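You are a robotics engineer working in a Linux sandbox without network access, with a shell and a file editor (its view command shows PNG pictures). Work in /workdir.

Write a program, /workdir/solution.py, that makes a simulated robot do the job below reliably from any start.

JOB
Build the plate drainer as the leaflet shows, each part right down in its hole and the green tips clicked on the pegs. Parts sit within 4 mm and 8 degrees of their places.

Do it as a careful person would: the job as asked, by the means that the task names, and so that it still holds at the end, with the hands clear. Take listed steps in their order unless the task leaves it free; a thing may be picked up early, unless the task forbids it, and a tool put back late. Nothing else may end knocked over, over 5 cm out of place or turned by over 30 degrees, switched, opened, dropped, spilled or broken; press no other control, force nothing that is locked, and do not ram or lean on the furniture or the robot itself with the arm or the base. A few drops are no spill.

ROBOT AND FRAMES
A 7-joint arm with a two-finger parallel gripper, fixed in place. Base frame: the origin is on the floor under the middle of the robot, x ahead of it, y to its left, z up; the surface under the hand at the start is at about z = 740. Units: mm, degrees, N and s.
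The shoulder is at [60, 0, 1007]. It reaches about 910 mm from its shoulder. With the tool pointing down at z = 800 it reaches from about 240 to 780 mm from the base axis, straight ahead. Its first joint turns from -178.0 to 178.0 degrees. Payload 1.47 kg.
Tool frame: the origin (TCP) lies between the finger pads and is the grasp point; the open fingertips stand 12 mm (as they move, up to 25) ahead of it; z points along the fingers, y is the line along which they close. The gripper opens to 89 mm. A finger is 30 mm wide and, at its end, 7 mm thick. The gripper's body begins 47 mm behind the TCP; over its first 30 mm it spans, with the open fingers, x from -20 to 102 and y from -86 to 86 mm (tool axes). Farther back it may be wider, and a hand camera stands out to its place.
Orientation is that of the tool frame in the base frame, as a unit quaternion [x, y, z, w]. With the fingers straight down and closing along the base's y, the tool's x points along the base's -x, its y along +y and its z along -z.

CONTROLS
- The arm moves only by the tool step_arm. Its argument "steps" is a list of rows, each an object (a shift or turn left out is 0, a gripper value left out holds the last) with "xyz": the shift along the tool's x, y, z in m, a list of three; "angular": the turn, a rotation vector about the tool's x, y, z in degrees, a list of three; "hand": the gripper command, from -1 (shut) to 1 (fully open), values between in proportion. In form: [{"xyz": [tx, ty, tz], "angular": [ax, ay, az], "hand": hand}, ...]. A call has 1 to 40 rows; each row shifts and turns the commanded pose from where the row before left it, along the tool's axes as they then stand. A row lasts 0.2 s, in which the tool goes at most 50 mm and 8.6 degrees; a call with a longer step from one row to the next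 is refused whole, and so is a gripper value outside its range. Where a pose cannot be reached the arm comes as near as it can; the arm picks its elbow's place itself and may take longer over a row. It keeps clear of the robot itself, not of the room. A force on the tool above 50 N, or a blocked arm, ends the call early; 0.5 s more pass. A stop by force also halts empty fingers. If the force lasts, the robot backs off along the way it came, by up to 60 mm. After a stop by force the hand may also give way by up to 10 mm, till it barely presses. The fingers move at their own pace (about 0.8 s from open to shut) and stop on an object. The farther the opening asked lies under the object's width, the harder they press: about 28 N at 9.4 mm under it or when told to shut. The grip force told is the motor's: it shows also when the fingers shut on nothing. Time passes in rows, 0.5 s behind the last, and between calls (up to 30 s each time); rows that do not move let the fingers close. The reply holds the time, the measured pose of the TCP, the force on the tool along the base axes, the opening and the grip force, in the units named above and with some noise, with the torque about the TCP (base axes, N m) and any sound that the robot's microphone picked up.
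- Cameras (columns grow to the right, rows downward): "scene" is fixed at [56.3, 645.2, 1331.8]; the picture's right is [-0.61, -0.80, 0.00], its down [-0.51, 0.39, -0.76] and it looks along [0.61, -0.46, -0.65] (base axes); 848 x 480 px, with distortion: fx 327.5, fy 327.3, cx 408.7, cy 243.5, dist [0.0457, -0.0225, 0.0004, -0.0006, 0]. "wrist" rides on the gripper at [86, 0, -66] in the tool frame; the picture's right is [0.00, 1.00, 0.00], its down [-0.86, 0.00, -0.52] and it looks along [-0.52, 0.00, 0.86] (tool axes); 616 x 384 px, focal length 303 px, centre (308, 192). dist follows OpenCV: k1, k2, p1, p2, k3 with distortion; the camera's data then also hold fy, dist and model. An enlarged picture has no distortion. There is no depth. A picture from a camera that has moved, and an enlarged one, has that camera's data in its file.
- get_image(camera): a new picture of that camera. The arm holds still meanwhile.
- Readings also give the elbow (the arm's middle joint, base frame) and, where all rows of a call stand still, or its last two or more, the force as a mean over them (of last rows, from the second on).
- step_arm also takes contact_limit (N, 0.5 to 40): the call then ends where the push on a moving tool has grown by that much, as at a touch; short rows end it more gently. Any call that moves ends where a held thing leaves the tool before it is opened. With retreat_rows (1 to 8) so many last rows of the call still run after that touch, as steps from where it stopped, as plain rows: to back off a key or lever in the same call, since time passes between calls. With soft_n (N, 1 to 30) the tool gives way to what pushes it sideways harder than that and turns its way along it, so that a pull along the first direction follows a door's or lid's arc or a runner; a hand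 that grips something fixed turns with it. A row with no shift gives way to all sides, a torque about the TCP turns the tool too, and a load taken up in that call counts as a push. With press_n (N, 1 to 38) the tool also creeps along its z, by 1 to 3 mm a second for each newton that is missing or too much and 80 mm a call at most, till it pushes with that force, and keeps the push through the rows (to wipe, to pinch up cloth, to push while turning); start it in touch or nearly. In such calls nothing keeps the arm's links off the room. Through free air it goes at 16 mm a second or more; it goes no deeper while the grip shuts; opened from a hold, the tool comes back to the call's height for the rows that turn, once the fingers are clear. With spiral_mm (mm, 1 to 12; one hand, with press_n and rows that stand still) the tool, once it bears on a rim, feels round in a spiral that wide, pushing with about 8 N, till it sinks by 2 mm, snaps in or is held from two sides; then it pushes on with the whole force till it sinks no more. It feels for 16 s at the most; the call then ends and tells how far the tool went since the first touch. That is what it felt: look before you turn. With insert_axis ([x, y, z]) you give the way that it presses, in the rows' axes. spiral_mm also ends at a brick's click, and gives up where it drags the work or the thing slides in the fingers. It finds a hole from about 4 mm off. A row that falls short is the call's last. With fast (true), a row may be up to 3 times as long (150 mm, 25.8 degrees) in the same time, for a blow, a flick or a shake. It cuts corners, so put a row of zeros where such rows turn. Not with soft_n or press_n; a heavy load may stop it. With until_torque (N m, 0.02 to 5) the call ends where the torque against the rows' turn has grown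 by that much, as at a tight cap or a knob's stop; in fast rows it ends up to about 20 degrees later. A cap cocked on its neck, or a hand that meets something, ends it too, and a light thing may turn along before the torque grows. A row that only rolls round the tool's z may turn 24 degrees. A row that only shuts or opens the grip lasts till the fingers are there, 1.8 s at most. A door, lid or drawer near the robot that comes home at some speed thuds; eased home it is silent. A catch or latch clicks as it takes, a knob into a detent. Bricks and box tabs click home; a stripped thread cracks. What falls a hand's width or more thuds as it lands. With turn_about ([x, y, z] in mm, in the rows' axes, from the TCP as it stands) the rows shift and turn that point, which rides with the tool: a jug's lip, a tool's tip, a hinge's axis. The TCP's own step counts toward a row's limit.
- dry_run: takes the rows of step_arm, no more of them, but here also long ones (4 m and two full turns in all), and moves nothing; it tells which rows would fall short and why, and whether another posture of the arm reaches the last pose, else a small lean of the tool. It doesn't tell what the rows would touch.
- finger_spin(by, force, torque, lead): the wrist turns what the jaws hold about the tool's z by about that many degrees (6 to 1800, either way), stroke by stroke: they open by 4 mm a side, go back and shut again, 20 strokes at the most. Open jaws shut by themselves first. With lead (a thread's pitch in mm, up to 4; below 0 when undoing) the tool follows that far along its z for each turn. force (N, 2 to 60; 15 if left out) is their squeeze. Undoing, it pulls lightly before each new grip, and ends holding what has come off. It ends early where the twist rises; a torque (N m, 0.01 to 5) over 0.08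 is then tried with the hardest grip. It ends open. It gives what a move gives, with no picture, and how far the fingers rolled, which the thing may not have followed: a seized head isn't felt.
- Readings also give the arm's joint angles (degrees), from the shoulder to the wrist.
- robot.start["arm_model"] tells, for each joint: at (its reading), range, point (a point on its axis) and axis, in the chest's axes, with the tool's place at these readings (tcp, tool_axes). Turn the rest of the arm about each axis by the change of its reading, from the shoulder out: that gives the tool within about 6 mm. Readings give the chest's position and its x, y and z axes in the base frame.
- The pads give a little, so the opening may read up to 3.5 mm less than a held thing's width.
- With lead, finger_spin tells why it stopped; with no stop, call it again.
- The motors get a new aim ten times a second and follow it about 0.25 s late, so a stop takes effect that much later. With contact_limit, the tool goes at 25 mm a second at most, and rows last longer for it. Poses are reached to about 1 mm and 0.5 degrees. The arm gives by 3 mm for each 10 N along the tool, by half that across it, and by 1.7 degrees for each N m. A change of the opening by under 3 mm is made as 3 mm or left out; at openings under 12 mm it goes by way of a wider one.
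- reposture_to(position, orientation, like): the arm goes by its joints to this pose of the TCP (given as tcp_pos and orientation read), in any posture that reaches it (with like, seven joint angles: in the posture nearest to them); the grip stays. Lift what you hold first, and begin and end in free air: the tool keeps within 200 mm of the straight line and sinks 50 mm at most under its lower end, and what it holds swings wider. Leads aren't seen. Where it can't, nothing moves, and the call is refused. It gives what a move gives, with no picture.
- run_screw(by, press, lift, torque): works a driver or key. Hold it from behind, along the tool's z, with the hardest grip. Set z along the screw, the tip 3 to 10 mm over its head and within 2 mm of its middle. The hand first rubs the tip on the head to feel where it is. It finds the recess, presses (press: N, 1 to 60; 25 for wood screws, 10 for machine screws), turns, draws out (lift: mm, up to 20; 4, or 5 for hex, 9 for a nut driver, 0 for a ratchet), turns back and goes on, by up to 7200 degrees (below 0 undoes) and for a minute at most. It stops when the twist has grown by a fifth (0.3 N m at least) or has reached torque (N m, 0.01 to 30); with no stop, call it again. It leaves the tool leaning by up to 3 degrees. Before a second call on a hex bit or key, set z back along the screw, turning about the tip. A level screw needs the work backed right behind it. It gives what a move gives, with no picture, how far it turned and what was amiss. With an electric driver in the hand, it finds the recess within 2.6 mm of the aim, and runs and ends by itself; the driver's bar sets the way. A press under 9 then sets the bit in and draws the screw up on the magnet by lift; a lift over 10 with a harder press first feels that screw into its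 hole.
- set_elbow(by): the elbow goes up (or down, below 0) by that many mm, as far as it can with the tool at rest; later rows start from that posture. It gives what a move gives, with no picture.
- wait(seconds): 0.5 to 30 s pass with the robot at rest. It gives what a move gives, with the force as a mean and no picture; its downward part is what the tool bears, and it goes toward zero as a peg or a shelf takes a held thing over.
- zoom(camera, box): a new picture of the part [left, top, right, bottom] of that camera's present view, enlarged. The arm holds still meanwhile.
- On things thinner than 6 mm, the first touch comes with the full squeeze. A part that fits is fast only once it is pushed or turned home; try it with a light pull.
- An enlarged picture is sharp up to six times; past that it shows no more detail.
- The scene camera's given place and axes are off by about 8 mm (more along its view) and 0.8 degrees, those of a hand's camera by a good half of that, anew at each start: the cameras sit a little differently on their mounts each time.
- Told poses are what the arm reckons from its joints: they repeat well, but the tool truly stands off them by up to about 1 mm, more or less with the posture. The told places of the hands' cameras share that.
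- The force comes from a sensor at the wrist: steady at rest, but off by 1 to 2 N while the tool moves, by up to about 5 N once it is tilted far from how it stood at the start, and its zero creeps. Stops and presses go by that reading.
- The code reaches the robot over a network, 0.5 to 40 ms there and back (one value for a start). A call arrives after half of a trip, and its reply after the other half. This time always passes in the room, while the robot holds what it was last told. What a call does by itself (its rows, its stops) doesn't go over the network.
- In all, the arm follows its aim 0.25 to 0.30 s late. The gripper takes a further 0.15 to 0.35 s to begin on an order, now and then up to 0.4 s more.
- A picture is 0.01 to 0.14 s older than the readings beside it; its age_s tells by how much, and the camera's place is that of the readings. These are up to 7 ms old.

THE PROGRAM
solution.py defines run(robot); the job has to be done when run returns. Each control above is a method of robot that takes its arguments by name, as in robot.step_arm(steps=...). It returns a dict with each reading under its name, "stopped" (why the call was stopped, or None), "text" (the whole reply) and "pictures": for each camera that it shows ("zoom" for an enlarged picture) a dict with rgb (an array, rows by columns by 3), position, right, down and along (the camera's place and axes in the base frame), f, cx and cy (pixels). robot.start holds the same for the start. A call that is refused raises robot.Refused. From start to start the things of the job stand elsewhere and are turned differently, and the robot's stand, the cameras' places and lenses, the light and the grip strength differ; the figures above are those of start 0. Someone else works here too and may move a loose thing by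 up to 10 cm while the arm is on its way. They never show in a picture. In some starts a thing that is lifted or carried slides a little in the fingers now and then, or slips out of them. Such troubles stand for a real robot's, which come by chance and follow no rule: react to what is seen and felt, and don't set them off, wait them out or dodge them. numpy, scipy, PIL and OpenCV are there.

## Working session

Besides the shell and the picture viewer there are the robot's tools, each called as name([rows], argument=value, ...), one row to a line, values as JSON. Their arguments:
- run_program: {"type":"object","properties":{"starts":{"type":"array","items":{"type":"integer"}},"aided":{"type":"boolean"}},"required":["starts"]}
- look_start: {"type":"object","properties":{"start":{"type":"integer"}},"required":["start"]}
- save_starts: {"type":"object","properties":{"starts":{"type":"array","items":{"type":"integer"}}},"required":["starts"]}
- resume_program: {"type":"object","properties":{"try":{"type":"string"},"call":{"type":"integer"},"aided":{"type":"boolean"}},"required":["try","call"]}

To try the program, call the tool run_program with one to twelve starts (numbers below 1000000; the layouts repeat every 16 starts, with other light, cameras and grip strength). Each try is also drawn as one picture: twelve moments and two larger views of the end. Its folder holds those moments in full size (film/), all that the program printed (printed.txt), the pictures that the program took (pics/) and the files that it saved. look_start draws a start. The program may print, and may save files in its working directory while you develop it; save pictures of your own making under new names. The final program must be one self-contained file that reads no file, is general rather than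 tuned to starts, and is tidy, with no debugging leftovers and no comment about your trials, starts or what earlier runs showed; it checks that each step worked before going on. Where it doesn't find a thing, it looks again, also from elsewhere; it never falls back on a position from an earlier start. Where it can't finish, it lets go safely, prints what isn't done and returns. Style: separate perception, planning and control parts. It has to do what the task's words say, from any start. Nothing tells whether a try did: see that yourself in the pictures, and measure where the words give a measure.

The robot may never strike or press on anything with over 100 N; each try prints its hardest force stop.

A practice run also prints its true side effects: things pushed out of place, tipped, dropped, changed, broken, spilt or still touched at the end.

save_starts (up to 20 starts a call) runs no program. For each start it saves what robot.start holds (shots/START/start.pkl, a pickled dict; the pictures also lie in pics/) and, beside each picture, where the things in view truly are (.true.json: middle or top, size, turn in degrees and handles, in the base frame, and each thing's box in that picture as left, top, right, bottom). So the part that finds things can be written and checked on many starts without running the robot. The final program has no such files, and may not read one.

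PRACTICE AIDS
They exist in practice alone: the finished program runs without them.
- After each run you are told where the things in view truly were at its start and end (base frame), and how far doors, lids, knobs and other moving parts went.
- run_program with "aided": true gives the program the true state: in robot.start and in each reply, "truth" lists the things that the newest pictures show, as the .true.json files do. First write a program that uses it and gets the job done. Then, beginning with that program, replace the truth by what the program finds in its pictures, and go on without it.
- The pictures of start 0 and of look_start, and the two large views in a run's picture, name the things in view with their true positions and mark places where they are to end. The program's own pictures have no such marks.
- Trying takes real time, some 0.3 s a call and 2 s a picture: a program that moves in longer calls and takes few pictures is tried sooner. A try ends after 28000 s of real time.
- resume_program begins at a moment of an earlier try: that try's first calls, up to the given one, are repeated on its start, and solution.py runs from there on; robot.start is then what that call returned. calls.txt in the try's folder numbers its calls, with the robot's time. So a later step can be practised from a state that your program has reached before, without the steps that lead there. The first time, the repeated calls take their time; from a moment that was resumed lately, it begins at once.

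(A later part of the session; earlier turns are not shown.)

```bash
cd /workdir && cat src/10_geometry.py src/20_kit.py
```

```text
"""Builds the plate drainer: pegs, green tips, tall hoops, low hoops, pot, drain insert.

Lengths are mm, angles degrees. A pose is a 4 x 4 matrix in the base frame; most
helpers also take stacks of poses.
"""
from contextlib import suppress
from copy import copy
from functools import partial

import cv2
import numpy as np
from scipy.ndimage import gaussian_filter, maximum_filter
from scipy.optimize import least_squares
from scipy.spatial.transform import Rotation

# =============================================================================
# Geometry
# =============================================================================

X, Y, Z = np.eye(3)
NOWHERE = np.zeros(3)


class Trouble(Exception):
    """A step that could not be done."""


def length(vectors):
    return np.sqrt((np.asarray(vectors) ** 2).sum(-1))


def unit(vectors):
    return vectors / (length(vectors)[..., None] + 1e-12)


def wrap(angle):
    return (angle + 180.0) % 360.0 - 180.0


def angle_between(a, b):
    return np.degrees(np.arccos(np.clip((unit(a) * unit(b)).sum(-1), -1, 1)))


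def heading(vectors):
    return np.degrees(np.arctan2(vectors[..., 1], vectors[..., 0]))


def shift(offsets):
    offsets = np.asarray(offsets, float)
    poses = np.tile(np.eye(4), offsets.shape[:-1] + (1, 1))
    poses[..., :3, 3] = offsets
    return poses


def turn(axis, angles=1.0):
    """Turns by rotation vectors, or about one axis by each of the angles."""
    vectors = np.asarray(angles, float)[..., None] * np.asarray(axis, float)
    poses = shift(np.zeros(vectors.shape))
    matrices = Rotation.from_rotvec(vectors.reshape(-1, 3), degrees=True).as_matrix()
    poses[..., :3, :3] = matrices.reshape(vectors.shape + (3,))
    return poses


def turn_of(poses):
    vectors = Rotation.from_matrix(poses[..., :3, :3].reshape(-1, 3, 3)).as_rotvec(degrees=True)
    return vectors.reshape(poses.shape[:-2] + (3,))


def swing(a, b):
    """Rotation vector of the smallest turn from direction a to direction b."""
    return unit(np.cross(a, b)) * angle_between(a, b)[..., None]


def pose_from(axes, position):
    left, _, right = np.linalg.svd(np.array(axes, float).T)
    pose = shift(position)
    pose[:3, :3] = left @ right
    return pose


def inverse(poses):
    return np.linalg.inv(poses)


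def place(poses, points):
    """Points given in the poses' own frames, in the outer frame."""
    points = np.asarray(points, float)
    if points.ndim == 1:
        return poses[..., :3, :3] @ points + poses[..., :3, 3]
    return points @ np.swapaxes(poses[..., :3, :3], -1, -2) + poses[..., None, :3, 3]


def origin(poses):
    return poses[..., :3, 3]


def axis_z(poses):
    return poses[..., :3, 2]


def lattice(*values):
    """Every combination of the values, one to a row."""
    return np.stack(np.meshgrid(*values, indexing="ij"), -1).reshape(-1, len(values)).astype(float)


def span(first, last, step):
    return np.linspace(first, last, int(np.ceil(abs(last - first) / step)) + 1)


def variants(pose, frame, x=(0,), y=(0,), z=(0,), about_x=(0,), about_y=(0,)):
    """The pose under every combination of these shifts and turns in the frame."""
    moves = lattice(x, y, z, about_x, about_y, [0])
    return frame @ shift(moves[:, :3]) @ turn(moves[:, 3:]) @ inverse(frame) @ pose


def along(corners, step):
    """Evenly spread points on a line through the corners, with their directions and spacing."""
    corners = np.asarray(corners, float)
    way = np.r_[0, np.cumsum(length(np.diff(corners, axis=0)))]
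    count = max(1, round(way[-1] / step))
    marks = (np.arange(count) + 0.5) * way[-1] / count
    points = np.column_stack([np.interp(marks, way, column) for column in corners.T])
    directions = unit(np.diff(corners, axis=0))[np.searchsorted(way, marks) - 1]
    return points, directions, way[-1] / count


def circle(radius, height, count, centre=(0, 0)):
    angles = np.radians(np.arange(count) * 360.0 / count)
    return np.column_stack([centre[0] + radius * np.cos(angles), centre[1] + radius * np.sin(angles),
                            np.full(count, height)])


def box_distance(points, low, high):
    """Signed distance of points from an axis-parallel box."""
    out = np.maximum(low - points, points - high)
    return length(np.maximum(out, 0)) + np.minimum(out.max(-1), 0)


class Outline:
    """The lines along which a thing shows edges, as samples in its own frame.

    A sample is a point of a centre line, its direction and the radius of the rounding
    about it. The edge lies where the line of sight grazes that rounding. It counts while
    its outward normal lies within two bounds and its face is turned to the camera.
    """

    def __init__(self, table=np.zeros((0, 17))):
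        self.table = table
        self.point, self.direction, self.bound_a, self.bound_b, self.face = (
            table[:, 3 * i:3 * i + 3] for i in range(5))
        self.radius, self.weight = table[:, 15], table[:, 16]

    def __add__(self, other):
        return Outline(np.vstack([self.table, other.table]))

    @classmethod
    def of(cls, points, directions, weight, radius=0.0, bounds=(NOWHERE, NOWHERE), face=NOWHERE):
        vectors = [np.broadcast_to(v, points.shape) for v in (points, directions, *bounds, face)]
        return cls(np.column_stack(vectors + [np.full(len(points), v) for v in (radius, weight)]))

    @classmethod
    def rod(cls, corners, radius, step):
        points, directions, spacing = along(corners, step)
        return cls.of(points, directions, spacing, radius) + cls.of(points, -directions, spacing, radius)

    @classmethod
    def rim(cls, radius, height, way, count, rounding=0.0, bend=(0, 90)):
        """The end of a turned part, as far as it is on the silhouette; way is Z or -Z. Round the rim,
        the surface turns from facing outward toward way, between the two angles of bend."""
        points = circle(radius - rounding, height - way[2] * rounding, count)
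        outward = circle(1, 0, count)
        bounds = [np.cos(angle) * outward + np.sin(angle) * way for angle in np.radians(np.add(bend, (90, -90)))]
        sides = [cls.of(points, sign * np.cross(Z, outward), 2 * np.pi * radius / count, rounding, bounds)
                 for sign in (1, -1)]
        return sides[0] + sides[1]

    @classmethod
    def ring(cls, radius, height, face, count, centre=(0, 0)):
        """A sharp round edge on a flat face."""
        return cls.of(circle(radius, height, count, centre), np.cross(Z, circle(1, 0, count)),
                      2 * np.pi * radius / count, face=face)

    @classmethod
    def rectangle(cls, low, high, step):
        """Sharp straight edges on the face z = 0."""
        corners = [(x, y, 0) for x, y in (low, (high[0], low[1]), high, (low[0], high[1]), low)]
        return cls.of(*along(corners, step), face=Z)

    def moved(self, pose):
        vectors = [v @ pose[:3, :3].T for v in (self.direction, self.bound_a, self.bound_b, self.face)]
        return Outline(np.column_stack([place(pose, self.point), *vectors, self.radius, self.weight]))

    def thinned(self, count):
        share = max(1.0, len(self.table) / count)
        table = self.table[np.arange(0, len(self.table) - 0.5, share).astype(int)].copy()
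        table[:, 16] *= share
        return Outline(table)

    def seen_from(self, eyes):
        """Edge points, their outward normals and their visible lengths (0 where unseen)."""
        sight = self.point - eyes[..., None, :]
        normals = np.cross(self.direction, sight)
        aside = length(normals) + 1e-9
        normals /= aside[..., None]
        seen = (((normals * self.bound_a).sum(-1) >= 0) & ((normals * self.bound_b).sum(-1) >= 0)
                & ((sight * self.face).sum(-1) <= 0) & (aside > 1.1 * self.radius))
        grazed = self.radius / np.sqrt(np.maximum(1 - (self.radius / aside) ** 2, 0.1))
        points = self.point + grazed[..., None] * normals
        return points, normals, seen * self.weight * aside / length(sight)


# =============================================================================
# The kit and the hand: sizes and shapes
# =============================================================================

TABLE_GUESS = 740.0
BOARD_HALF = np.array([105.0, 170.0])
BOARD_THICKNESS = 26.0
# The part of the table round the board in which the hand may work; walls stand beyond.
WORK_LOW, WORK_HIGH = np.array([-260.0, -720.0]), np.array([500.0, 720.0])
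MAT_HALF = np.array([165.0, 440.0])
MAT_THICKNESS = 10.0
HOLE_DEPTH, RECESS_RADIUS = 18.5, 29.3
HOOP_HALF, WIRE = 40.0, 6.0
HOLDER_HEIGHT = 16.0
RACK_PITCH, RACK_HALF = 33.0, np.array([57.0, 116.0])
LEAFLET_HALF, LEAFLET_HEIGHT, LEAFLET_SLOPE = 210.0, 297.0, 60.0

# Seats in the board's frame: origin amid its top, x toward the peg row, y away from the recess.
PEG_SEATS = [(68.0, y) for y in (-120.0, -40.0, 40.0, 120.0)]
HOOP_SEATS = [(-40.0, 145.0 - 30.0 * i) for i in range(7)]
POT_SEAT = (-40.0, -115.0)
HOOP_HOLES = [(x + side * HOOP_HALF, y) for x, y in HOOP_SEATS for side in (-1, 1)]
HOLES = np.array([(x, y, 0.0) for x, y in HOOP_HOLES + PEG_SEATS])

DOWN = turn(X, 180.0)
CAMERA_IN_TOOL = pose_from([(0, 1, 0), (-0.856, 0, -0.517), (-0.517, 0, 0.856)], (86.5, 0, -66.7))
FIELD_OF_VIEW = np.array([0.95, 0.6])  # tangents, across and down the picture
WIDEST = 88.8
PAD_HALF = 15.0


def fingertip(opening):
    """How far the fingertips stand ahead of the TCP; the fingers swing on 55 mm links."""
    return np.sqrt(55.0 ** 2 - (opening / 2 - 8.2) ** 2) - 29.4


def finger_boxes(opening):
    """Pads first, then the bars and links behind them, as (low, high) corners in the tool frame."""
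    gap, tip = opening / 2, fingertip(opening)
    boxes = []
    for half, inner, outer, back, front in ((PAD_HALF, gap, gap + 7, 42, 0), (9, gap + 7, gap + 14.5, 40, 11),
                                            (15, gap, gap + 18, 58, 36), (15, gap, gap + 35, 66, 52),
                                            (12, 0, gap + 55, 105, 62)):
        boxes += [((-half, inner, tip - back), (half, outer, tip - front)),
                  ((-half, -outer, tip - back), (half, -inner, tip - front))]
    return np.array(boxes, float)


BODY_BOXES = np.array([((-27, -58, -100), (27, 58, -47)), ((-40, -58, -170), (40, 58, -100)),
                       ((66, -16, -90), (108, 16, -46)), ((30, -8, -145), (85, 8, -75)),
                       ((-68, -25, -160), (-35, 25, -90)), ((-50, -50, -290), (50, 50, -170))], float)


class Grasp:
    """A way to hold a part: the tool's pose in the part's frame, the width held and the opening
    with which the fingers come and go. The pads bear about a point on a rod of the part. To its
    cost comes that of a poor view when the part is to be seated."""

    def __init__(self, pose, width, opening, cost=0.0, point=NOWHERE, rod=Z, poor_view=0.0):
        self.pose, self.width, self.opening, self.cost = pose, width, opening, cost
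        self.point, self.rod, self.poor_view = point, rod, poor_view

    def narrowed(self):
        narrow = copy(self)
        narrow.opening, narrow.cost = self.width + 6, self.cost + 4
        return narrow


def end_grasps(level, width, opening, sideways=(0,), cost=0.0):
    """Hold something round along z from above, with the fingertips down to level."""
    return [Grasp(shift(level * Z) @ DOWN @ turn(Y, tilt) @ shift((aside, 0, -fingertip(width))), width, opening,
                  cost + abs(tilt) / 30 + abs(aside) / 10, (level + 10) * Z)
            for tilt, aside in lattice((0, -15, 15, -30, 30), sideways)]


def side_grasps(level, width, opening, depth, cost=0.0, tilts=(45, 60, 75, 90, 105, 120, 135, 150)):
    """Hold something round along z about level, the pads' leading corner depth past its axis.
    The tool is tilted from the z axis, with its camera to either side."""
    grasps = []
    for tilt, flip in lattice(tilts, (0, 180)):
        sin, cos = np.sin(np.radians(tilt)), np.cos(np.radians(tilt))
        # The axis crosses the pad from its leading side edge to its end, or to its other side edge.
        start = depth * cos / sin
        end = -np.copysign(min(depth * sin / max(abs(cos), 1e-6), 2 * PAD_HALF / sin - abs(start)), cos)
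        corner = np.array([-depth, 0, level - (start + end) / 2])
        pad_end = corner + np.copysign(PAD_HALF, cos) * np.array([cos, 0, -sin])
        pose = shift(pad_end) @ DOWN @ turn(Y, -tilt) @ turn(Z, flip) @ shift((0, 0, -fingertip(width)))
        grasps.append(Grasp(pose, width, opening, cost + tilt / 30, level * Z))
    return grasps


def hoop_grasps(height, wire):
    """By the bar, best rolled so that the camera sees both feet; else by a leg, best with the camera looking
    down along it. A flat hoop has to be taken with the very ends of the fingers."""
    grasps, bar, shallow = [], (height - wire / 2) * Z, wire / 2 - 0.8
    for roll, cost in ((10, 2.5), (20, 0.0), (32, 0.5), (45, 1.2), (60, 5.0), (90, 7.0), (120, 7.0), (150, 7.0)):
        for side, pitch in lattice((-1, 1), (-30, -15, 0, 15, 30) if roll < 50 else (-25, 0, 25)):
            pose = shift(bar) @ DOWN @ turn(X, side * roll) @ turn(Y, pitch) @ shift((9.0 - fingertip(wire)) * Z)
            grasps.append(Grasp(pose, wire, wire + 12, cost + abs(pitch) / 20, bar, X))
    rods = [(pose_from([Y, Z, X], bar), 0.0, shallow, 6.0)]
    for level, depth, cost in ((height - 30, shallow, 3.0), (height - 35, 8.0, 2.5), (16, 8.0, 5.0)):
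        rods += [(shift(side * HOOP_HALF * X) @ turn(Z, 90.0), level, depth, cost) for side in (-1, 1)]
    for rod, level, depth, cost in rods:
        for grasp in side_grasps(level, wire, wire + 14, depth, cost):
            pose, point = rod @ grasp.pose, place(rod, grasp.point)
            flat_sight = np.clip((angle_between(origin(pose @ CAMERA_IN_TOOL), Z) - 50) / 3, 0, 6)
            grasps.append(Grasp(pose, wire, grasp.opening, grasp.cost, point, axis_z(rod), flat_sight))
    return grasps


def balls_along(corners, radius):
    points = along(corners, radius * 1.5)[0]
    return np.column_stack([points, np.full(len(points), radius)])


def balls_round(radius, height, size):
    points = circle(radius - size, height, int(4 * radius / size))
    return np.column_stack([points, np.full(len(points), size)])


class Bore:
    """The hollow at one end of a part. Within the inner radius it gets darker than at the outer, by over the gloom."""

    def __init__(self, end, inner, outer, gloom):
        self.end, self.inner, self.outer, self.gloom = end, inner, outer, gloom


class Kind:
    """A kind of thing. A part's frame has z up and its origin under the part as it stands.

    Its outline is for seeing it and its balls for keeping clear of it. The marks are heights on
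    its axis at which it has its colour; its stances are the ways it can rest on a level top. Its
    shank holds points along a straight stretch of it, which runs along z. A part of wire also has
    a centre line and a finish. For tight places, each grasp is also there with a narrow opening.
    """

    def __init__(self, name, outline, height=0.0, balls=None, grasps=(), lying=None, colour=None, marks=(),
                 spins=np.arange(0, 360, 15), feet=((0, 0, 0),), shank=(), bore=None, wire=None, finish=None):
        self.name, self.outline, self.height, self.balls = name, outline, height, balls
        self.colour, self.marks, self.bore = colour, np.outer(marks, Z), bore
        self.spins, self.feet = turn(Z, spins), np.array(feet, float)
        self.round, self.shank = len(spins) > 2, np.reshape(shank, (-1, 3))
        self.rough, self.wire, self.finish = outline.thinned(90), wire, finish
        self.middle = np.array([0, 0, height / 2])
        self.size = length(outline.point - self.middle).max()
        self.standing, self.inverted = np.eye(4), shift(height * Z) @ DOWN
        self.lying = None if lying is None else lying @ shift(-self.middle)
        grasps = list(filter(self.fits_hand, grasps))
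        for grasp in grasps:
            grasp.poor_view += 0.0 if self.shows_feet(grasp) else 8.0
        self.grasps = sorted(grasps + [grasp.narrowed() for grasp in grasps], key=lambda grasp: grasp.cost)

    def shows_feet(self, grasp):
        local = place(inverse(grasp.pose @ CAMERA_IN_TOOL), self.feet)
        return (abs(local[:, :2]) < FIELD_OF_VIEW * local[:, 2:]).all()

    def fits_hand(self, grasp):
        centres = place(inverse(grasp.pose), self.balls[:, :3])
        return all((box_distance(centres, low, high) > self.balls[:, 3] + margin).all()
                   for boxes, margin in ((BODY_BOXES, 4.0), (finger_boxes(grasp.width), -0.8))
                   for low, high in boxes)


def make_peg(radius=5.0, height=115.0):
    outline = (Outline.rod([(0, 0, 3), (0, 0, height - 3)], radius, 3.0)
               + Outline.rim(radius - 0.3, height, Z, 24, 2.0) + Outline.rim(radius - 0.3, 0, -Z, 24, 2.0))
    grasps = end_grasps(height - 28, 2 * radius, 28.0)
    for level, cost in ((height - 25, 0.0), (height / 2, 3.0), (height - 9, 5.0)):
        grasps += side_grasps(level, 2 * radius, 28.0, radius - 1.0, cost)
    return Kind("peg", outline, height, balls_along([(0, 0, 1), (0, 0, height - 1)], radius), grasps,
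                shift((0, 0, radius)) @ turn(Y, 90.0), "brown", (35, 70, 105),
                shank=lattice([0], [0], span(15, height / 2, 5)))


def make_tip(radius=9.5, height=21.8, rounding=5.5):
    outline = (Outline.rod([(0, 0, 1), (0, 0, height - rounding)], radius, 1.5)
               + Outline.rim(radius, height, Z, 32, rounding) + Outline.rim(radius, 0, -Z, 32, 1.0))
    balls = np.vstack([[(0, 0, height - radius, radius)], balls_round(radius, 2.5, 2.5)])
    grasps = side_grasps(9.0, 2 * radius, 36.0, radius - 2.0)
    for level, cost in ((5.0, 0.0), (11.5, 3.0)):
        grasps += end_grasps(level, 2 * radius, 36.0, (0, -7, 7, -11, 11), cost)
    for level in (-5.0, 2.0, 16.0, 22.0):
        grasps += side_grasps(level, 2 * radius, 36.0, radius - 2.0, 4.0, tilts=[90])
    return Kind("tip", outline, height, balls, grasps, shift((0, 0, radius)) @ turn(Y, 90.0), "green", (6, 15),
                bore=Bore(0.0, 2.0, 7.5, 0.4))


def make_hoop(name, height, finish, radius=WIRE / 2, bend=16.5, taper=4.0):
    quarter = np.radians(np.linspace(0, 90, 7))
    corner = np.column_stack([HOOP_HALF - bend + bend * np.cos(quarter), 0 * quarter,
                              height - radius - bend + bend * np.sin(quarter)])
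    half = np.vstack([[(HOOP_HALF, 0, taper - 1)], corner])
    wire = np.vstack([half, half[::-1] * (-1, 1, 1)])
    outline, feet = Outline.rod(wire, radius, 3.0), [(-HOOP_HALF, 0, 0), (HOOP_HALF, 0, 0)]
    point = Outline.rim(radius, taper, -Z, 16, bend=(0, 21)) + Outline.rim(radius / 2, 0, -Z, 12, bend=(21, 90))
    for foot in feet:
        outline += point.moved(shift(foot))
    return Kind(name, outline, height, balls_along(wire, radius), hoop_grasps(height, 2 * radius),
                shift((0, 0, radius)) @ turn(X, 90.0), spins=(0, 180), feet=feet,
                shank=lattice([HOOP_HALF], [0], span(10, height - 28, 6)), wire=Outline.of(*along(wire, 4.0)),
                finish=finish)


def make_pot(radius=29.0, height=95.0, wall=3.0):
    outline = (Outline.rod([(0, 0, 3), (0, 0, height)], radius, 4.0) + Outline.rim(radius, 0, -Z, 40, 2.5)
               + Outline.rim(radius, height, Z, 40) + Outline.ring(radius - wall, height, Z, 32))
    balls = [balls_round(radius, level, 3.0) for level in (3.0, height - 3)]
    balls += [balls_round(radius, level, 5.0) for level in span(14, height - 14, 12)]
    grasps = (end_grasps(height - 32, 2 * radius, 82.0) + side_grasps(height - 25, 2 * radius, 82.0, 14.0)
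              + side_grasps(28.0, 2 * radius, 82.0, 14.0, cost=2.0))
    return Kind("pot", outline, height, np.vstack(balls), grasps, shift((0, 0, radius)) @ turn(Y, 90.0),
                bore=Bore(height, radius - wall - 5, radius - wall / 2, 0.22))


def make_insert(radius=24.5, height=118.0, stem=3.5, knob=8.0, neck=98.0, disc=3.0):
    outline = (Outline.rim(radius, 0, -Z, 40) + Outline.rim(radius, disc, Z, 40)
               + Outline.rod([(0, 0, 25), (0, 0, neck - 5)], stem, 4.0) + Outline.rim(knob, neck, -Z, 20, 2.0)
               + Outline.rod([(0, 0, neck + 2), (0, 0, height - 3)], knob, 3.0)
               + Outline.rim(knob, height, Z, 20, 3.0))
    balls = np.vstack([balls_round(radius, 3.0, 3.0), balls_along([(0, 0, 3), (0, 0, neck)], stem),
                       [(0, 0, neck + knob, knob), (0, 0, height - knob, knob)]])
    grasps = side_grasps(height - 10, 2 * knob, 40.0, knob - 2.0) + side_grasps(50.0, 2 * stem, 32.0, 9.0, cost=2.0)
    # From the side, the fingers would hide the pot's mouth and come very near its rim.
    for grasp in grasps:
        grasp.poor_view = 14.0
    grasps += end_grasps(neck + 2, 2 * knob, 40.0)
    droop = np.degrees(np.arcsin((radius - knob) / (height - 5)))
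    return Kind("insert", outline, height, balls, grasps,
                shift((0, 0, (radius + knob) / 2 - 0.3)) @ turn(Y, 90.0 + droop), "green", (2, height - 10),
                shank=lattice([0], [0], span(20, neck - 10, 6)))


def make_board():
    outline = Outline.rectangle(-BOARD_HALF, BOARD_HALF, 12.0) + Outline.ring(RECESS_RADIUS, 0, Z, 24, POT_SEAT)
    for centres, radius in ((HOOP_HOLES, 3.6), (PEG_SEATS, 5.4)):
        for centre in centres:
            outline += Outline.ring(radius, 0, Z, 10, centre)
    return Kind("board", outline)


PEG, TIP, POT, INSERT = make_peg(), make_tip(), make_pot(), make_insert()
TALL_HOOP, LOW_HOOP = make_hoop("tall hoop", 108.0, "shiny"), make_hoop("low hoop", 76.0, "black")
KIT = {PEG: 4, INSERT: 1, POT: 1, TIP: 4, TALL_HOOP: 4, LOW_HOOP: 3}
HELD_UPRIGHT = (PEG, TALL_HOOP, LOW_HOOP)
BOARD = make_board()
MAT = Kind("mat", Outline.rectangle(-MAT_HALF, MAT_HALF, 20.0))
LEAFLET = Kind("leaflet", Outline.rectangle((-LEAFLET_HALF, 0), (LEAFLET_HALF, LEAFLET_HEIGHT), 15.0))


class Seat:
    """A place for a part. Its mouth lies on the board or on the part in the host seat, and the
    part goes in by depth."""

    def __init__(self, name, kind, mouth, depth=HOLE_DEPTH, host=None):
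        self.name, self.kind, self.mouth, self.depth, self.host = name, kind, mouth, depth, host
        self.part = None


def leaflet_steps():
    """The seats, in the leaflet's order."""
    pegs = [Seat(f"peg {i + 1}", PEG, (*spot, 0)) for i, spot in enumerate(PEG_SEATS[::-1])]
    tips = [Seat(f"tip {i + 1}", TIP, (0, 0, PEG.height), 12.5, peg) for i, peg in enumerate(pegs)]
    hoops = [Seat(f"hoop {i + 1}", TALL_HOOP if i < 4 else LOW_HOOP, (*spot, 0)) for i, spot in enumerate(HOOP_SEATS)]
    pot = Seat("pot", POT, (*POT_SEAT, 0))
    return pegs + tips + hoops + [pot, Seat("insert", INSERT, (0, 0, POT.height), 89.0, pot)]
```

```bash
cd /workdir && cat src/50_control.py src/60_job.py
```

```text
# =============================================================================
# Control
# =============================================================================

GIVE = 0.7  # mm that the arm yields to each newton, pressing down


class Arm:
    """Moves the tool and the fingers, and keeps track of the commanded pose."""

    def __init__(self, robot):
        self.robot, self.reply = robot, robot.start
        self.aim, self.snaps, self.unloaded = self.pose, 0, 0.0

    @property
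    def pose(self):
        pose = shift(self.reply["tcp_pos"])
        pose[:3, :3] = Rotation.from_quat(self.reply["orientation"]).as_matrix()
        return pose

    @property
    def opening(self):
        return self.reply["width"]

    def step(self, rows, **options):
        self.reply = self.robot.step_arm(steps=rows, **options)
        self.snaps += "snap" in (self.reply.get("heard") or "")
        return not self.reply["stopped"]

    def is_at(self, goal):
        miss = inverse(goal) @ self.pose
        return length(origin(miss)) < 4 and length(turn_of(miss)) < 2

    def follow(self, poses, **options):
        """Goes through the poses; False if something stopped the arm."""
        moves = inverse(np.concatenate([self.aim[None], poses[:-1]])) @ poses
        rows = [{"xyz": (origin(move) / 1000).tolist(), "angular": turn_of(move).tolist()} for move in moves]
        for first in range(0, len(rows), 40):
            if not self.step(rows[first:first + 40], **options):
                self.aim = self.pose
                return False
        # The commanded pose isn't told; lean the reckoning of it toward the readings.
        miss = inverse(poses[-1]) @ self.pose
        share = 0.3 if length(origin(miss)) < 1.5 else 1.0
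        self.aim = poses[-1] @ shift(share * origin(miss)) @ turn(share * turn_of(miss))
        return True

    def move(self, goal, step=45.0, **options):
        return self.follow(straight(self.aim, goal, step), **options)

    def reposture(self, goal, joints):
        """Takes the posture nearest to these joint angles, if the arm can."""
        try:
            self.reply = self.robot.reposture_to(position=origin(goal).tolist(), like=joints.tolist(),
                                                 orientation=Rotation.from_matrix(goal[:3, :3]).as_quat().tolist())
        except self.robot.Refused:
            self.reply = self.robot.set_elbow(by=200)
        self.aim = self.pose

    def tare(self):
        self.unloaded = self.reply["wrist_force"][2]

    def press(self, force, way):
        """Creeps down till the tool pushes with the force or has gone at least that way."""
        level, axis = self.pose[2, 3], self.aim[:3, :3].T @ -Z
        for _ in range(4):
            free = self.step([{}] * int(np.clip(5 + way / 2.5, 6, 40)), insert_axis=axis.tolist(),
                             press_n=float(np.clip(force + self.unloaded, 1, 38)))
            push = self.reply["wrist_force"][2] - self.unloaded
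            if not free or push > 0.75 * force or level - self.pose[2, 3] > way:
                break
        self.aim = shift((self.pose[2, 3] - GIVE * max(0.0, push) - self.aim[2, 3]) * Z) @ self.aim

    def ease(self):
        """Takes most of the push off, and with it the bend that it has put into the arm."""
        self.press(2.6, 5.0)

    def grip(self, opening):
        self.step([{"hand": float(np.clip(2 * opening / WIDEST - 1, -1, 1))}])
        return self.opening


class Lost(Trouble):
    """A part isn't where it was thought to be."""

    def __init__(self, part):
        super().__init__(f"the {part.kind.name} was lost")
        self.part = part


class UpsideDown(Trouble):
    """The peg or the pot that is to take a part stands on its head."""


class Mover:
    """Moves the hand through the room, with or without a part in it."""

    def __init__(self, robot):
        self.arm = Arm(robot)
        self.kinematics = Kinematics(robot.start)
        self.room = Room(self.kinematics, TABLE_GUESS)
        self.held = self.grasp = self.in_tool = None

    @property
    def held_pose(self):
        return self.arm.pose @ self.in_tool

    def check_hold(self):
        if self.held and self.arm.reply["stopped"]:
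            self.arm.grip(0.0)
        if self.held and self.arm.opening < 0.7 * self.grasp.width:
            part, self.held = self.held, None
            part.pose = self.held_pose
            raise Lost(part)

    def carry(self, goal, step=45.0, **options):
        """A short straight move with a part in the fingers."""
        self.arm.move(goal, step, **options)
        self.check_hold()

    def follow_route(self, goal):
        arm = self.arm
        twist, wrist = self.kinematics.twist(arm.aim), -arm.reply["joint angles"][6]
        legs = self.room.route(arm.aim, wrist + wrap(twist - wrist), goal, arm.opening, self.held, self.in_tool)
        for leg in legs or ():
            arm.follow(leg)
            self.check_hold()
            if not arm.is_at(leg[-1]):
                return False
        return legs is not None

    def straighten(self, allowed):
        """The upper arm winds round as the arm works. Past the allowed angle it is unwound, high over the table."""
        kinematics = self.kinematics
        if abs(self.arm.reply["joint angles"][2]) > allowed:
            above = shift(kinematics.shoulder) @ turn(Z, kinematics.bearing(self.arm.aim)) @ shift((430, 0, 80)) @ DOWN
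            if not self.follow_route(above):
                self.arm.move(shift((above[2, 3] - self.arm.aim[2, 3]) * Z) @ self.arm.aim)
            self.arm.reposture(above, kinematics.solve(above[None])[0][0])
            self.check_hold()

    def try_travel(self, goal):
        """Goes to the goal round all that is in the way; False if the arm finds no way."""
        if self.held is None:
            self.straighten(75)
        if self.follow_route(goal):
            return True
        self.straighten(0)
        return self.follow_route(goal)

    def travel(self, goal):
        if not self.try_travel(goal):
            raise Trouble("the hand finds no way to its goal")


class Camera:
    """The camera on the hand."""

    def __init__(self, robot, arm):
        self.robot, self.arm = robot, arm
        self.error, self.white = np.eye(4), np.ones(3, np.float32)
        self.whole = View(robot.start["pictures"]["wrist"], self, arm.opening)

    def look(self):
        return View(self.robot.get_image(camera="wrist")["pictures"]["wrist"], self, self.arm.opening)

    def look_at(self, points, margin):
        """An enlarged picture that holds the points and margin mm round them."""
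        local = place(inverse(self.arm.pose @ CAMERA_IN_TOOL @ self.error), points)
        pixels, rim = self.whole.pixels(local), margin * self.whole.focal / np.maximum(local[:, 2:], 30)
        size = np.array(self.whole.rgb.shape[1::-1], float)
        low, high = np.clip((pixels - rim).min(0), 0, size), np.clip((pixels + rim).max(0), 0, size)
        share = max(((high - low) / size).max(), 1 / 6)
        if share > 0.9:
            return self.look()
        corner = np.clip((low + high - size * share) / 2, 0, size * (1 - share))
        reply = self.robot.zoom(camera="wrist", box=[round(v) for v in (*corner, *(corner + size * share))])
        return View(reply["pictures"]["zoom"], self, self.arm.opening)


# =============================================================================
# The job
# =============================================================================

TOUCH, FEEL, FIRM_FEEL = 6.0, 4.0, 7.0
PUSHES, CLICK_PUSHES, FINGERTIP_PUSHES = (8.0, 14.0), (14.0, 17.0, 20.0), (16.0, 22.0, 28.0, 34.0)
PROUD, SLIGHT_LEAN = 2.4, 1.0
# How far to the side of a mouth a part is tried; before each group of tries there is a new look.
PECKS = [[(0, 0)], [(0, 0)] * 2] + [circle(radius, 0, 3)[:, :2] for radius in (0.7, 1.3, -1.3)]
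# Where to look for parts, in the board's frame: the mat's ends, then the rest of the table.
AREAS = [(-10, -320), (-10, 310), (200, -380), (-60, 0), (200, 380), (0, -560), (0, 560)]


class Surveyor(Mover):
    """Carries the camera about and keeps the room's picture up to date."""

    def __init__(self, robot):
        super().__init__(robot)
        self.start = robot.start
        self.camera = Camera(robot, self.arm)

    def look_from_round(self, target, distance, count, margin=None, axis=None):
        """Pictures of the target from so many sides; with an axis, the first looks along it as nearly as it can."""
        views = []
        for _ in range(count):
            tool = self.room.viewpoint(self.arm.aim, target, distance, self.arm.opening,
                                       [origin(view.pose) for view in views], None if views else axis)
            if tool is not None and self.try_travel(tool):
                views.append(self.camera.look_at(target[None], margin) if margin else self.camera.look())
        return views

    def find_board(self):
        room, level = self.room, TABLE_GUESS + MAT_THICKNESS + BOARD_THICKNESS
        # Until the table has been seen, the hand stays above anything that may stand on it.
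        room.fixtures = [Slab(shift((0, 0, level)), (-3000, -3000, -50), (3000, 3000, 110))]
        self.arm.grip(12.0)
        seen = recognise_board(self.camera.whole, level)
        hints = [spot for name in ("wrist", "scene") for spot in wood_centres(self.start["pictures"][name], level)]
        hints += [place(shift(self.kinematics.shoulder * (1, 1, 0)) @ turn(Z, bearing), (470, 0, level))
                  for bearing in (0, 40, 80, 120, -40, -80, -120)]
        while seen is None and hints:
            spot = hints.pop(0)
            if length((spot - self.kinematics.shoulder)[:2]) < 750:
                for view in self.look_from_round(spot, 380, 1):
                    seen = recognise_board(view, level)
        if seen is None:
            raise Trouble("the board was not found")
        board, side, sightings = seen[0], np.sign(self.kinematics.twist(self.arm.aim)), []
        for twist, tilt, distance in ((120, 0, 350), (75, 25, 450), (25, -12, 340), (-15, 20, 260), (-70, 5, 400),
                                      (-20, 0, 380), (20, 15, 300), (50, 0, 400)):
            tool = looking_at(origin(board), distance, self.kinematics.bearing(board) + side * twist, tilt)
            if len(sightings) < 5 and np.isfinite(room.costs(tool[None, None], 12.0)[0]) and self.try_travel(tool):
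                view = self.camera.look()
                seen = recognise_board(view, level)
                sightings += [(view, *seen[1:])] if seen else []
        if len(sightings) < 3:
            raise Trouble("the board's holes show in too few pictures")
        views = [sighting[0] for sighting in sightings]
        self.camera.white = white_of(views)
        room.board = calibrate(sightings, board, self.camera)
        for view in views:
            view.forget()
        return views

    def map_table(self, views):
        """Enters the table, the mat, the board and the leaflet's stand in the room."""
        room, board = self.room, self.room.board
        room.table_level = board[2, 3] - BOARD_THICKNESS - MAT_THICKNESS
        mat = Slab(find_mat(views, board).pose, (*-MAT_HALF, -MAT_THICKNESS), (*MAT_HALF, 0))
        room.supports = [mat, BoardSlab(board)]
        room.fixtures += [Slab(board, (left, near, -50), (3000, far, 3000)) for left, near, far in
                          ((WORK_HIGH[0], -3000, 3000), (-3000, -3000, WORK_LOW[1]), (-3000, WORK_HIGH[1], 3000))]
        leaflet = find_leaflet(views, board)
        if leaflet.quality > GOOD_FIT:
            room.fixtures.append(Slab(leaflet.pose, (-LEAFLET_HALF - 5, -10, -150),
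                                      (LEAFLET_HALF + 5, LEAFLET_HEIGHT + 5, 5)))
        else:
            room.fixtures.append(Slab(board, (BOARD_HALF[0] + 45, -250, -50), (500, 250, 260)))

    def missing(self, kind):
        return KIT[kind] - sum(part.kind is kind for part in self.room.parts)

    def is_new(self, fit, least=GOOD_FIT):
        spot = place(inverse(self.room.board) @ fit.pose, fit.kind.middle)[:2]
        return (fit.quality > least and fit.views >= 2 and (spot > WORK_LOW).all() and (spot < WORK_HIGH).all()
                and not self.room.is_taken(fit.kind, fit.pose))

    def spot_parts(self, kind, views, centre, radius, step, in_holder=False):
        """Fits of a kind that stand or lie round the centre, the best first."""
        room = self.room
        spots = room.spots(centre, radius, step * (2 if kind is POT else 1))
        square = heading(room.board[:3, 0]) + np.array([0, 90])
        mat = room.table_level + MAT_THICKNESS
        feet = np.minimum(spots, (np.inf, np.inf, mat)) if kind in HELD_UPRIGHT else spots
        guesses = resting_poses(kind, views, feet, kind.standing, [0] if kind.round else square)
        floor = mat + HOLDER_HEIGHT if in_holder else None
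        if in_holder and not kind.round:
            return find_racked_hoops(views, guesses, floor)
        if not in_holder:
            guesses = np.r_[guesses, resting_poses(kind, views, spots, kind.lying, np.arange(0, 360, 15))]
        return discover(kind, views, guesses, step / (1 if kind is POT else 2), 2 * self.missing(kind) + 2, floor)

    def unexplained(self, views, but=None):
        """The pictures without the other parts and the seams on the table, which all look like wire."""
        balls = np.vstack([self.room.balls(but)] + [slab.seam() for slab in self.room.supports])
        return [view.without(balls) for view in views]

    def spot_strays(self, kind, views, centre, radius):
        """Fits of a kind that lie any way at all round the centre, as after a fall; the best first."""
        if len(views) < 2:
            return []
        low, high = centre - radius - 60, centre + radius + 60
        low[2], high[2] = self.room.table_level - 6, self.room.table_level + 160
        if kind.wire:
            self.follow_leans(views, centre, radius + 80)
            views = self.unexplained(views)
            guesses = askew_poses(kind, views, low, high)[:40]
            return fit_wires(kind, views, guesses) if len(guesses) else []
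        fits = self.spot_parts(kind, views, centre, radius, 6.0)
        if len(kind.shank):
            guesses = askew_poses(kind, [view.without(self.room.balls()) for view in views], low, high)
            fits += discover(kind, views, guesses, 3.5, 4, askew=True)
        if kind is TIP:
            fits += discover(kind, views, self.room.perches(), 2.5, 4, askew=True)
        return sorted(fits, key=lambda fit: -fit.quality)

    def follow_leans(self, views, centre, radius, but=None):
        """Hoops have play in their holes: notes how those round the centre lean now."""
        for part in self.room.parts:
            if part is not but and part.in_holder and part.kind.wire and length((part.middle - centre)[:2]) < radius:
                fit = fit_in_holder(part.kind, views, part.pose)
                part.pose = fit.pose if fit.quality > GOOD_FIT + 0.1 else part.pose

    def survey(self):
        room = self.room
        self.map_table(self.find_board())
        seen = {}
        for kind in (PEG, INSERT, POT, TIP, LOW_HOOP):
            for area in AREAS if kind.round else AREAS[1::-1] + AREAS[2:]:
                if self.missing(kind):
                    centre = place(room.board, (*area, 0))
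                    if area not in seen:
                        seen[area] = self.look_from_round(centre, 380, 3)
                    radius = 300 if kind.round else 170
                    for fit in self.spot_parts(kind, seen[area], centre, radius, 6.0, kind in HELD_UPRIGHT):
                        if self.missing(fit.kind) and (self.is_new(fit) or not kind.round):
                            room.parts.append(Part(fit.kind, fit.pose))
        # Now that it is known what stands on the table, the hand may go down between.
        del room.fixtures[0]
        for part in room.parts:
            if part.in_holder and part.kind is PEG:
                foot = shift(origin(part.pose)) @ turn(Z, heading(room.board[:3, 0]))
                room.fixtures.append(Slab(foot, (-11, -11, 0), (11, 11, HOLDER_HEIGHT)))
        racked = np.array([part.pose for part in room.parts if part.in_holder and not part.kind.round])
        if len(racked):
            middle = (*origin(racked).mean(0)[:2], room.table_level + MAT_THICKNESS)
            rack = shift(middle) @ turn(Z, heading(racked[:, :3, 0].mean(0)))
            room.supports.append(Slab(rack, (*-RACK_HALF, 0), (*RACK_HALF, HOLDER_HEIGHT)))

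    def hunt(self, kind, near):
        """Looks for a missing part, first near the place where its foot was and then all over the table."""
        room, near = self.room, np.array([*near[:2], self.room.board[2, 3]])
        centres = [near] + sorted(place(room.board, [(*area, 0) for area in AREAS]), key=lambda c: length(c - near))
        for index, centre in enumerate(centres):
            views, seen = self.look_from_round(centre, 380 if index else 340, 5 if kind.wire else 3), {}
            for fit in self.spot_strays(kind, views, centre, 220 if index else 170):
                part = Part(kind, with_foot_near(kind, fit.pose, near), stray=True)
                if (self.is_new(fit, FAIR_FIT) and len(seen) < 3 and max(seen.values(), default=0) < CLEAR_FIT
                        and all(length(part.middle - other.middle) > 15 for other in seen)):
                    seen[part] = self.inspect(part, views)
            if max(seen.values(), default=0) > GOOD_FIT:
                room.parts.append(max(seen, key=seen.get))
                return

    def track_board(self, views):
        """Follows the board if the pictures show that it has been pushed; tells whether it has."""
        board = self.room.board
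        fit, unmoved = find_board_again(views, board), refine(BOARD, views, board, (0.5, 0.5, 0.3, 0.01, 0.01, 0.1))
        pushed = fit.quality > max(GOOD_FIT, unmoved.quality + 0.1)
        if pushed:
            self.room.move_board(fit.pose)
        return pushed

    def relocate(self, part):
        self.room.parts.remove(part)
        self.track_board(self.look_from_round(origin(self.room.board), 400, 2))
        self.hunt(part.kind, origin(part.pose))

    def fit_fallen_hoop(self, part, views):
        kind, views = part.kind, self.unexplained(views, part)
        fit = fit_wires(kind, views, variants(part.pose, part.pose, (-5, 0, 5), (-5, 0, 5), (-10, 0, 10)))[0]
        flat = self.room.laid_flat(kind, fit.pose)
        return fit if flat is None else fit_wires(kind, views, flat[None], (1, 1, 0, 0, 0, 1))[0]

    def inspect(self, part, earlier=()):
        """Looks closely from several sides at how a part lies; returns the quality of the fit."""
        kind = part.kind
        views = self.look_from_round(part.middle, 220 + kind.size, 4 if kind.wire and not earlier else 2,
                                     kind.size + 20, axis_z(part.pose) if kind.bore else None)
        if not views:
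            return 0.0
        if kind.wire:
            fit = self.fit_fallen_hoop(part, views + list(earlier))
        else:
            fits = self.spot_parts(kind, views, part.middle, 12, 4.0)
            askew = best_fit(kind, views + list(earlier), part.pose[None], 2.5, (5, 5, 5, 8, 8, 8))
            askew = refine(kind, views, askew.pose, (1, 1, 1, 2, 2, 2))
            fit = fits[0] if fits and fits[0].quality > askew.quality - 0.05 else askew
        if is_reversed(kind, views, fit.pose):
            fit = refine(kind, views, fit.pose @ kind.inverted, (2, 2, 1, 2, 2, 2))
        part.pose = self.room.settled(kind, with_foot_near(kind, fit.pose, origin(part.pose)))
        part.seen_closely = True
        return fit.quality if fit.views else 0.0

    def confirm(self, part):
        """Takes a last look at a part from where the hand is, and at the hoops that lean beside it."""
        views = [self.camera.look_at(part.balls()[:, :3], 20.0)]
        self.follow_leans(views, part.middle, 55, part)
        if part.kind.wire and not part.in_holder:
            fit = fit_wires(part.kind, self.unexplained(views, part), part.pose[None], (1, 1, 0, 0, 0, 0.5))[0]
        else:
            fit = (fit_in_holder if part.in_holder else fit_at_rest)(part.kind, views, part.pose)
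        if fit.quality < FAIR_FIT or not fit.views:
            raise Lost(part)
        part.pose = fit.pose
```

```bash
cd /workdir && cat lg.sh lf.sh; ls runs | tail -30; W=170 ./lg.sh 040_start147 'pot' 'insert' 2>/dev/null | head -70
```

```text
#!/bin/bash
# lg.sh run from to  : compact log
sed -n "/== $2/,/== ${3:-zzz}/p" runs/$1/log.txt | grep -v "^   ! \(check_hold\|follow_route\|travel\|fill\)\|^  File\|^    [a-z~^]*[(.:~^]\|^  relocate" | sed 's/np.float64//g; s/  */ /g; s/the commanded pose is now the measured one//' | cut -c1-${W:-210}
#!/bin/bash
# lf.sh run : only the seats with incidents
python3 - "$@" <<'P'
import sys,re
t=open(f'runs/{sys.argv[1]}/log.txt').read()
for b in t.split('\n== ')[1:]:
    name=b.split(' t ')[0].replace(' ','')
    if (len(sys.argv)>2 and name in sys.argv[2:]) or (len(sys.argv)==2 and re.search('DROP|relocate|FAILED|left the|BOARD',b)):
        L=[l for l in b.split('\n') if not re.match(r'   ! (check_hold|follow_route|travel|fill)|  reposture|  relocate|  hunt',l) and 'snap' not in l and 'thud' not in l]
        if len(sys.argv)==2: L=[l for l in L if not re.match(r'  (press|check q|inhand|mouth|confirm|inspect|plan)|    flat',l)]
        L=[re.sub(' +',' ',l.replace(", ''",'').replace('the commanded pose','').replace('the force on the tool changed by as much as was asked','contact'))[:int(__import__('os').environ.get('W',130))] for l in L]
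        n=int(__import__('os').environ.get('N',14)); print('==','\n'.join(L[:n])+('\n ...(%d) '%len(L)+L[-1] if len(L)>n else ''))
P
036_start120
036_start121
036_start122
036_start123
037_start112
038_start124
038_start125
038_start126
038_start127
038_start128
038_start129
038_start130
038_start131
038_start132
038_start133
038_start134
038_start135
039_start125
040_start136
040_start137
040_start138
040_start139
040_start140
040_start141
040_start142
040_start143
040_start144
040_start145
040_start146
040_start147
== pot t 547.6 # 390
 inspect 0.92 [ 223. -380. -7.] [ 0.99 -0.14 -0. ] 
 plan 8.8 lean 30 twist 20 grasp 33 stop [-128. -312. 3.] cpu 6.2
 confirm q 0.94 moved [ 0.03 -0.29 -0.16] tilt 90.5
 #403 580.1 ['stopped in row 4: the held thing left the tool; '] [789.5, 196.6, 871.3] [0.1, 0.7, 0.1] 0.0
 ! try_travel Lost('the pot was lost')
 hunt pot [ 128. -352. 86.]
 strays 3 [(0.89, 216, -379, -6, 91, ''), (0.28, 173, -288, -8, 90, 'X')]
 inspect 0.92 [ 216. -378. -7.] [ 0.96 -0.26 -0. ] 
 -> pot [ 216. -378. -7.] 90 missing 0 
 plan 7.8 lean 33 twist 17 grasp 16 stop [-128. -312. 3.] cpu 6.4
 confirm q 0.96 moved [0.02 0.08 0.14] tilt 89.8
 #426 630.9 ['heard: thud', 'stopped in row 3: the held thing left the tool; '] [860.6, 244.7, 902.9] [0.5, 1.0, 0.5] 0.0
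 ! try_travel Lost('the pot was lost')
 hunt pot [ 170. -366. 113.]
 strays 3 [(0.25, 199, -256, -6, 91, ''), (0.19, 178, -312, -9, 91, 'X'), (0.18, 75, -473, -6, 91, 'X')]
 strays 3 [(0.85, 176, -581, -6, 90, ''), (0.37, 252, -166, -6, 92, '')]
 inspect 0.93 [ 176. -581. -6.] [ 0.89 -0.46 -0.01] 
 -> pot [ 176. -581. -6.] 90 missing 0 
 no plan
 hunt pot [ 134. -559. -6.]
 strays 3 [(0.86, 176, -581, -7, 90, '')]
 inspect 0.94 [ 175. -580. -7.] [ 0.89 -0.46 -0.01] 
 -> pot [ 175. -580. -7.] 91 missing 0 
 no plan
 hunt pot [ 133. -558. -6.]
 strays 3 [(0.91, 176, -580, -6, 91, '')]
 inspect 0.93 [ 176. -580. -6.] [ 0.89 -0.46 -0.01] 
 -> pot [ 176. -580. -6.] 91 missing 0 
 no plan
 hunt pot [ 134. -558. -5.]
 strays 3 [(0.91, 175, -581, -6, 90, '')]
 inspect 0.91 [ 176. -580. -6.] [ 0.89 -0.46 -0.01] 
 -> pot [ 176. -580. -6.] 91 missing 0 
 no plan
 hunt pot [ 133. -558. -5.]
 strays 3 [(0.9, 175, -581, -6, 90, '')]
 inspect 0.92 [ 176. -580. -6.] [ 0.89 -0.46 -0.01] 
 -> pot [ 176. -580. -6.] 91 missing 0 
 no plan
 hunt pot [ 134. -558. -6.]
 strays 3 [(0.91, 176, -580, -6, 90, '')]
 inspect 0.96 [ 176. -580. -6.] [ 0.89 -0.46 -0.02] 
 -> pot [ 176. -580. -6.] 91 missing 0 
 no plan
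 reposture [138.6, 32.7, -116.0] -> [42.7, -9.4, 0.5]
 hunt pot [ 134. -558. -5.]
 strays 3 [(0.91, 176, -581, -7, 90, '')]
 inspect 0.91 [ 175. -580. -6.] [ 0.89 -0.46 -0.01] 
 -> pot [ 175. -580. -6.] 91 missing 0 
 no plan
 hunt pot [ 133. -558. -5.]
 strays 3 [(0.9, 176, -581, -6, 90, '')]
 inspect 0.89 [ 176. -580. -6.] [ 0.89 -0.46 -0.01] 
 -> pot [ 176. -580. -6.] 91 missing 0 
 no plan
 hunt pot [ 134. -558. -6.]
 strays 3 [(0.88, 175, -581, -6, 90, '')]
 inspect 0.96 [ 175. -580. -6.] [ 0.89 -0.46 -0.01] 
 -> pot [ 175. -580. -6.] 91 missing 0 
Stopped: pot could not be put in. Not done: pot, insert.
 #564 1187.7 ['out of reach, approached as far as the arm can: row 1 (row 1: the arm is stretched; short by 10.0 mm and 0.0 degrees)'] [881.0, 62.2, 965.7] [0.2, 0.9, 0.1
```

```bash
cd /workdir && python3 - <<'P'
import re,glob,os
for r in sorted(glob.glob('runs/03[1-9]_*')+glob.glob('runs/040_*')):
    f=r+'/log.txt'
    if not os.path.exists(f): continue
    t=open(f).read()
    if 'DROP' in t: continue
    out=[]
    for b in t.split('\n== ')[1:]:
        name=b.split(' t ')[0].replace(' ','')
        n=len(re.findall('held thing left',b))
        if n: out.append(f'{name}x{n}')
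        if name=='pot':
            pl=re.findall(r'plan ([\d.]+) lean (\d+) twist (-?\d+) grasp (\d+)( stop)?',b)
            potplan=[(p[1],p[3],bool(p[4])) for p in pl]
    s=int(r.split('start')[1])
    print(os.path.basename(r), 'L%d'%(s%16), out, potplan if len(potplan)>1 else '')
P
```

```text
031_start100 L4 [] 
031_start101 L5 [] 
031_start102 L6 [] 
031_start103 L7 [] 
031_start104 L8 ['hoop7x1'] 
031_start105 L9 [] 
031_start106 L10 [] 
031_start107 L11 [] 
031_start108 L12 [] 
031_start109 L13 [] 
031_start110 L14 [] 
031_start111 L15 [] 
032_start110 L14 [] 
033_start110 L14 [] 
034_start101 L5 [] 
035_start110 L14 [] 
036_start112 L0 ['hoop7x1', 'insertx1'] [('20', '14', True), ('60', '3', True)]
036_start113 L1 ['hoop4x1'] 
036_start114 L2 ['hoop1x1', 'hoop5x2'] 
036_start115 L3 ['hoop7x1'] [('31', '33', True), ('61', '3', True)]
036_start116 L4 [] 
036_start117 L5 [] 
036_start118 L6 ['hoop5x1'] 
036_start119 L7 [] 
036_start120 L8 [] 
036_start121 L9 [] 
036_start122 L10 [] 
036_start123 L11 [] 
037_start112 L0 [] [('75', '28', True), ('33', '7', True), ('0', '0', True)]
038_start124 L12 ['insertx2'] 
038_start125 L13 ['tip2x1'] 
038_start126 L14 [] 
038_start127 L15 [] 
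038_start128 L0 [] [('22', '14', True), ('46', '5', True)]
038_start129 L1 [] 
038_start130 L2 [] 
038_start131 L3 [] [('30', '33', True), ('61', '3', True)]
038_start132 L4 [] 
038_start133 L5 ['hoop6x1'] 
038_start134 L6 [] 
038_start135 L7 ['hoop3x1'] 
039_start125 L13 [] 
040_start136 L8 [] 
040_start137 L9 [] 
040_start138 L10 ['insertx1'] 
040_start139 L11 [] 
040_start140 L12 [] 
040_start141 L13 [] 
040_start142 L14 [] 
040_start143 L15 [] 
040_start144 L0 [] [('22', '14', True), ('34', '7', True)]
040_start145 L1 ['tip2x1', 'hoop7x4'] 
040_start146 L2 [] 
040_start147 L3 ['potx2'] [('30', '33', True), ('33', '16', True)]
```

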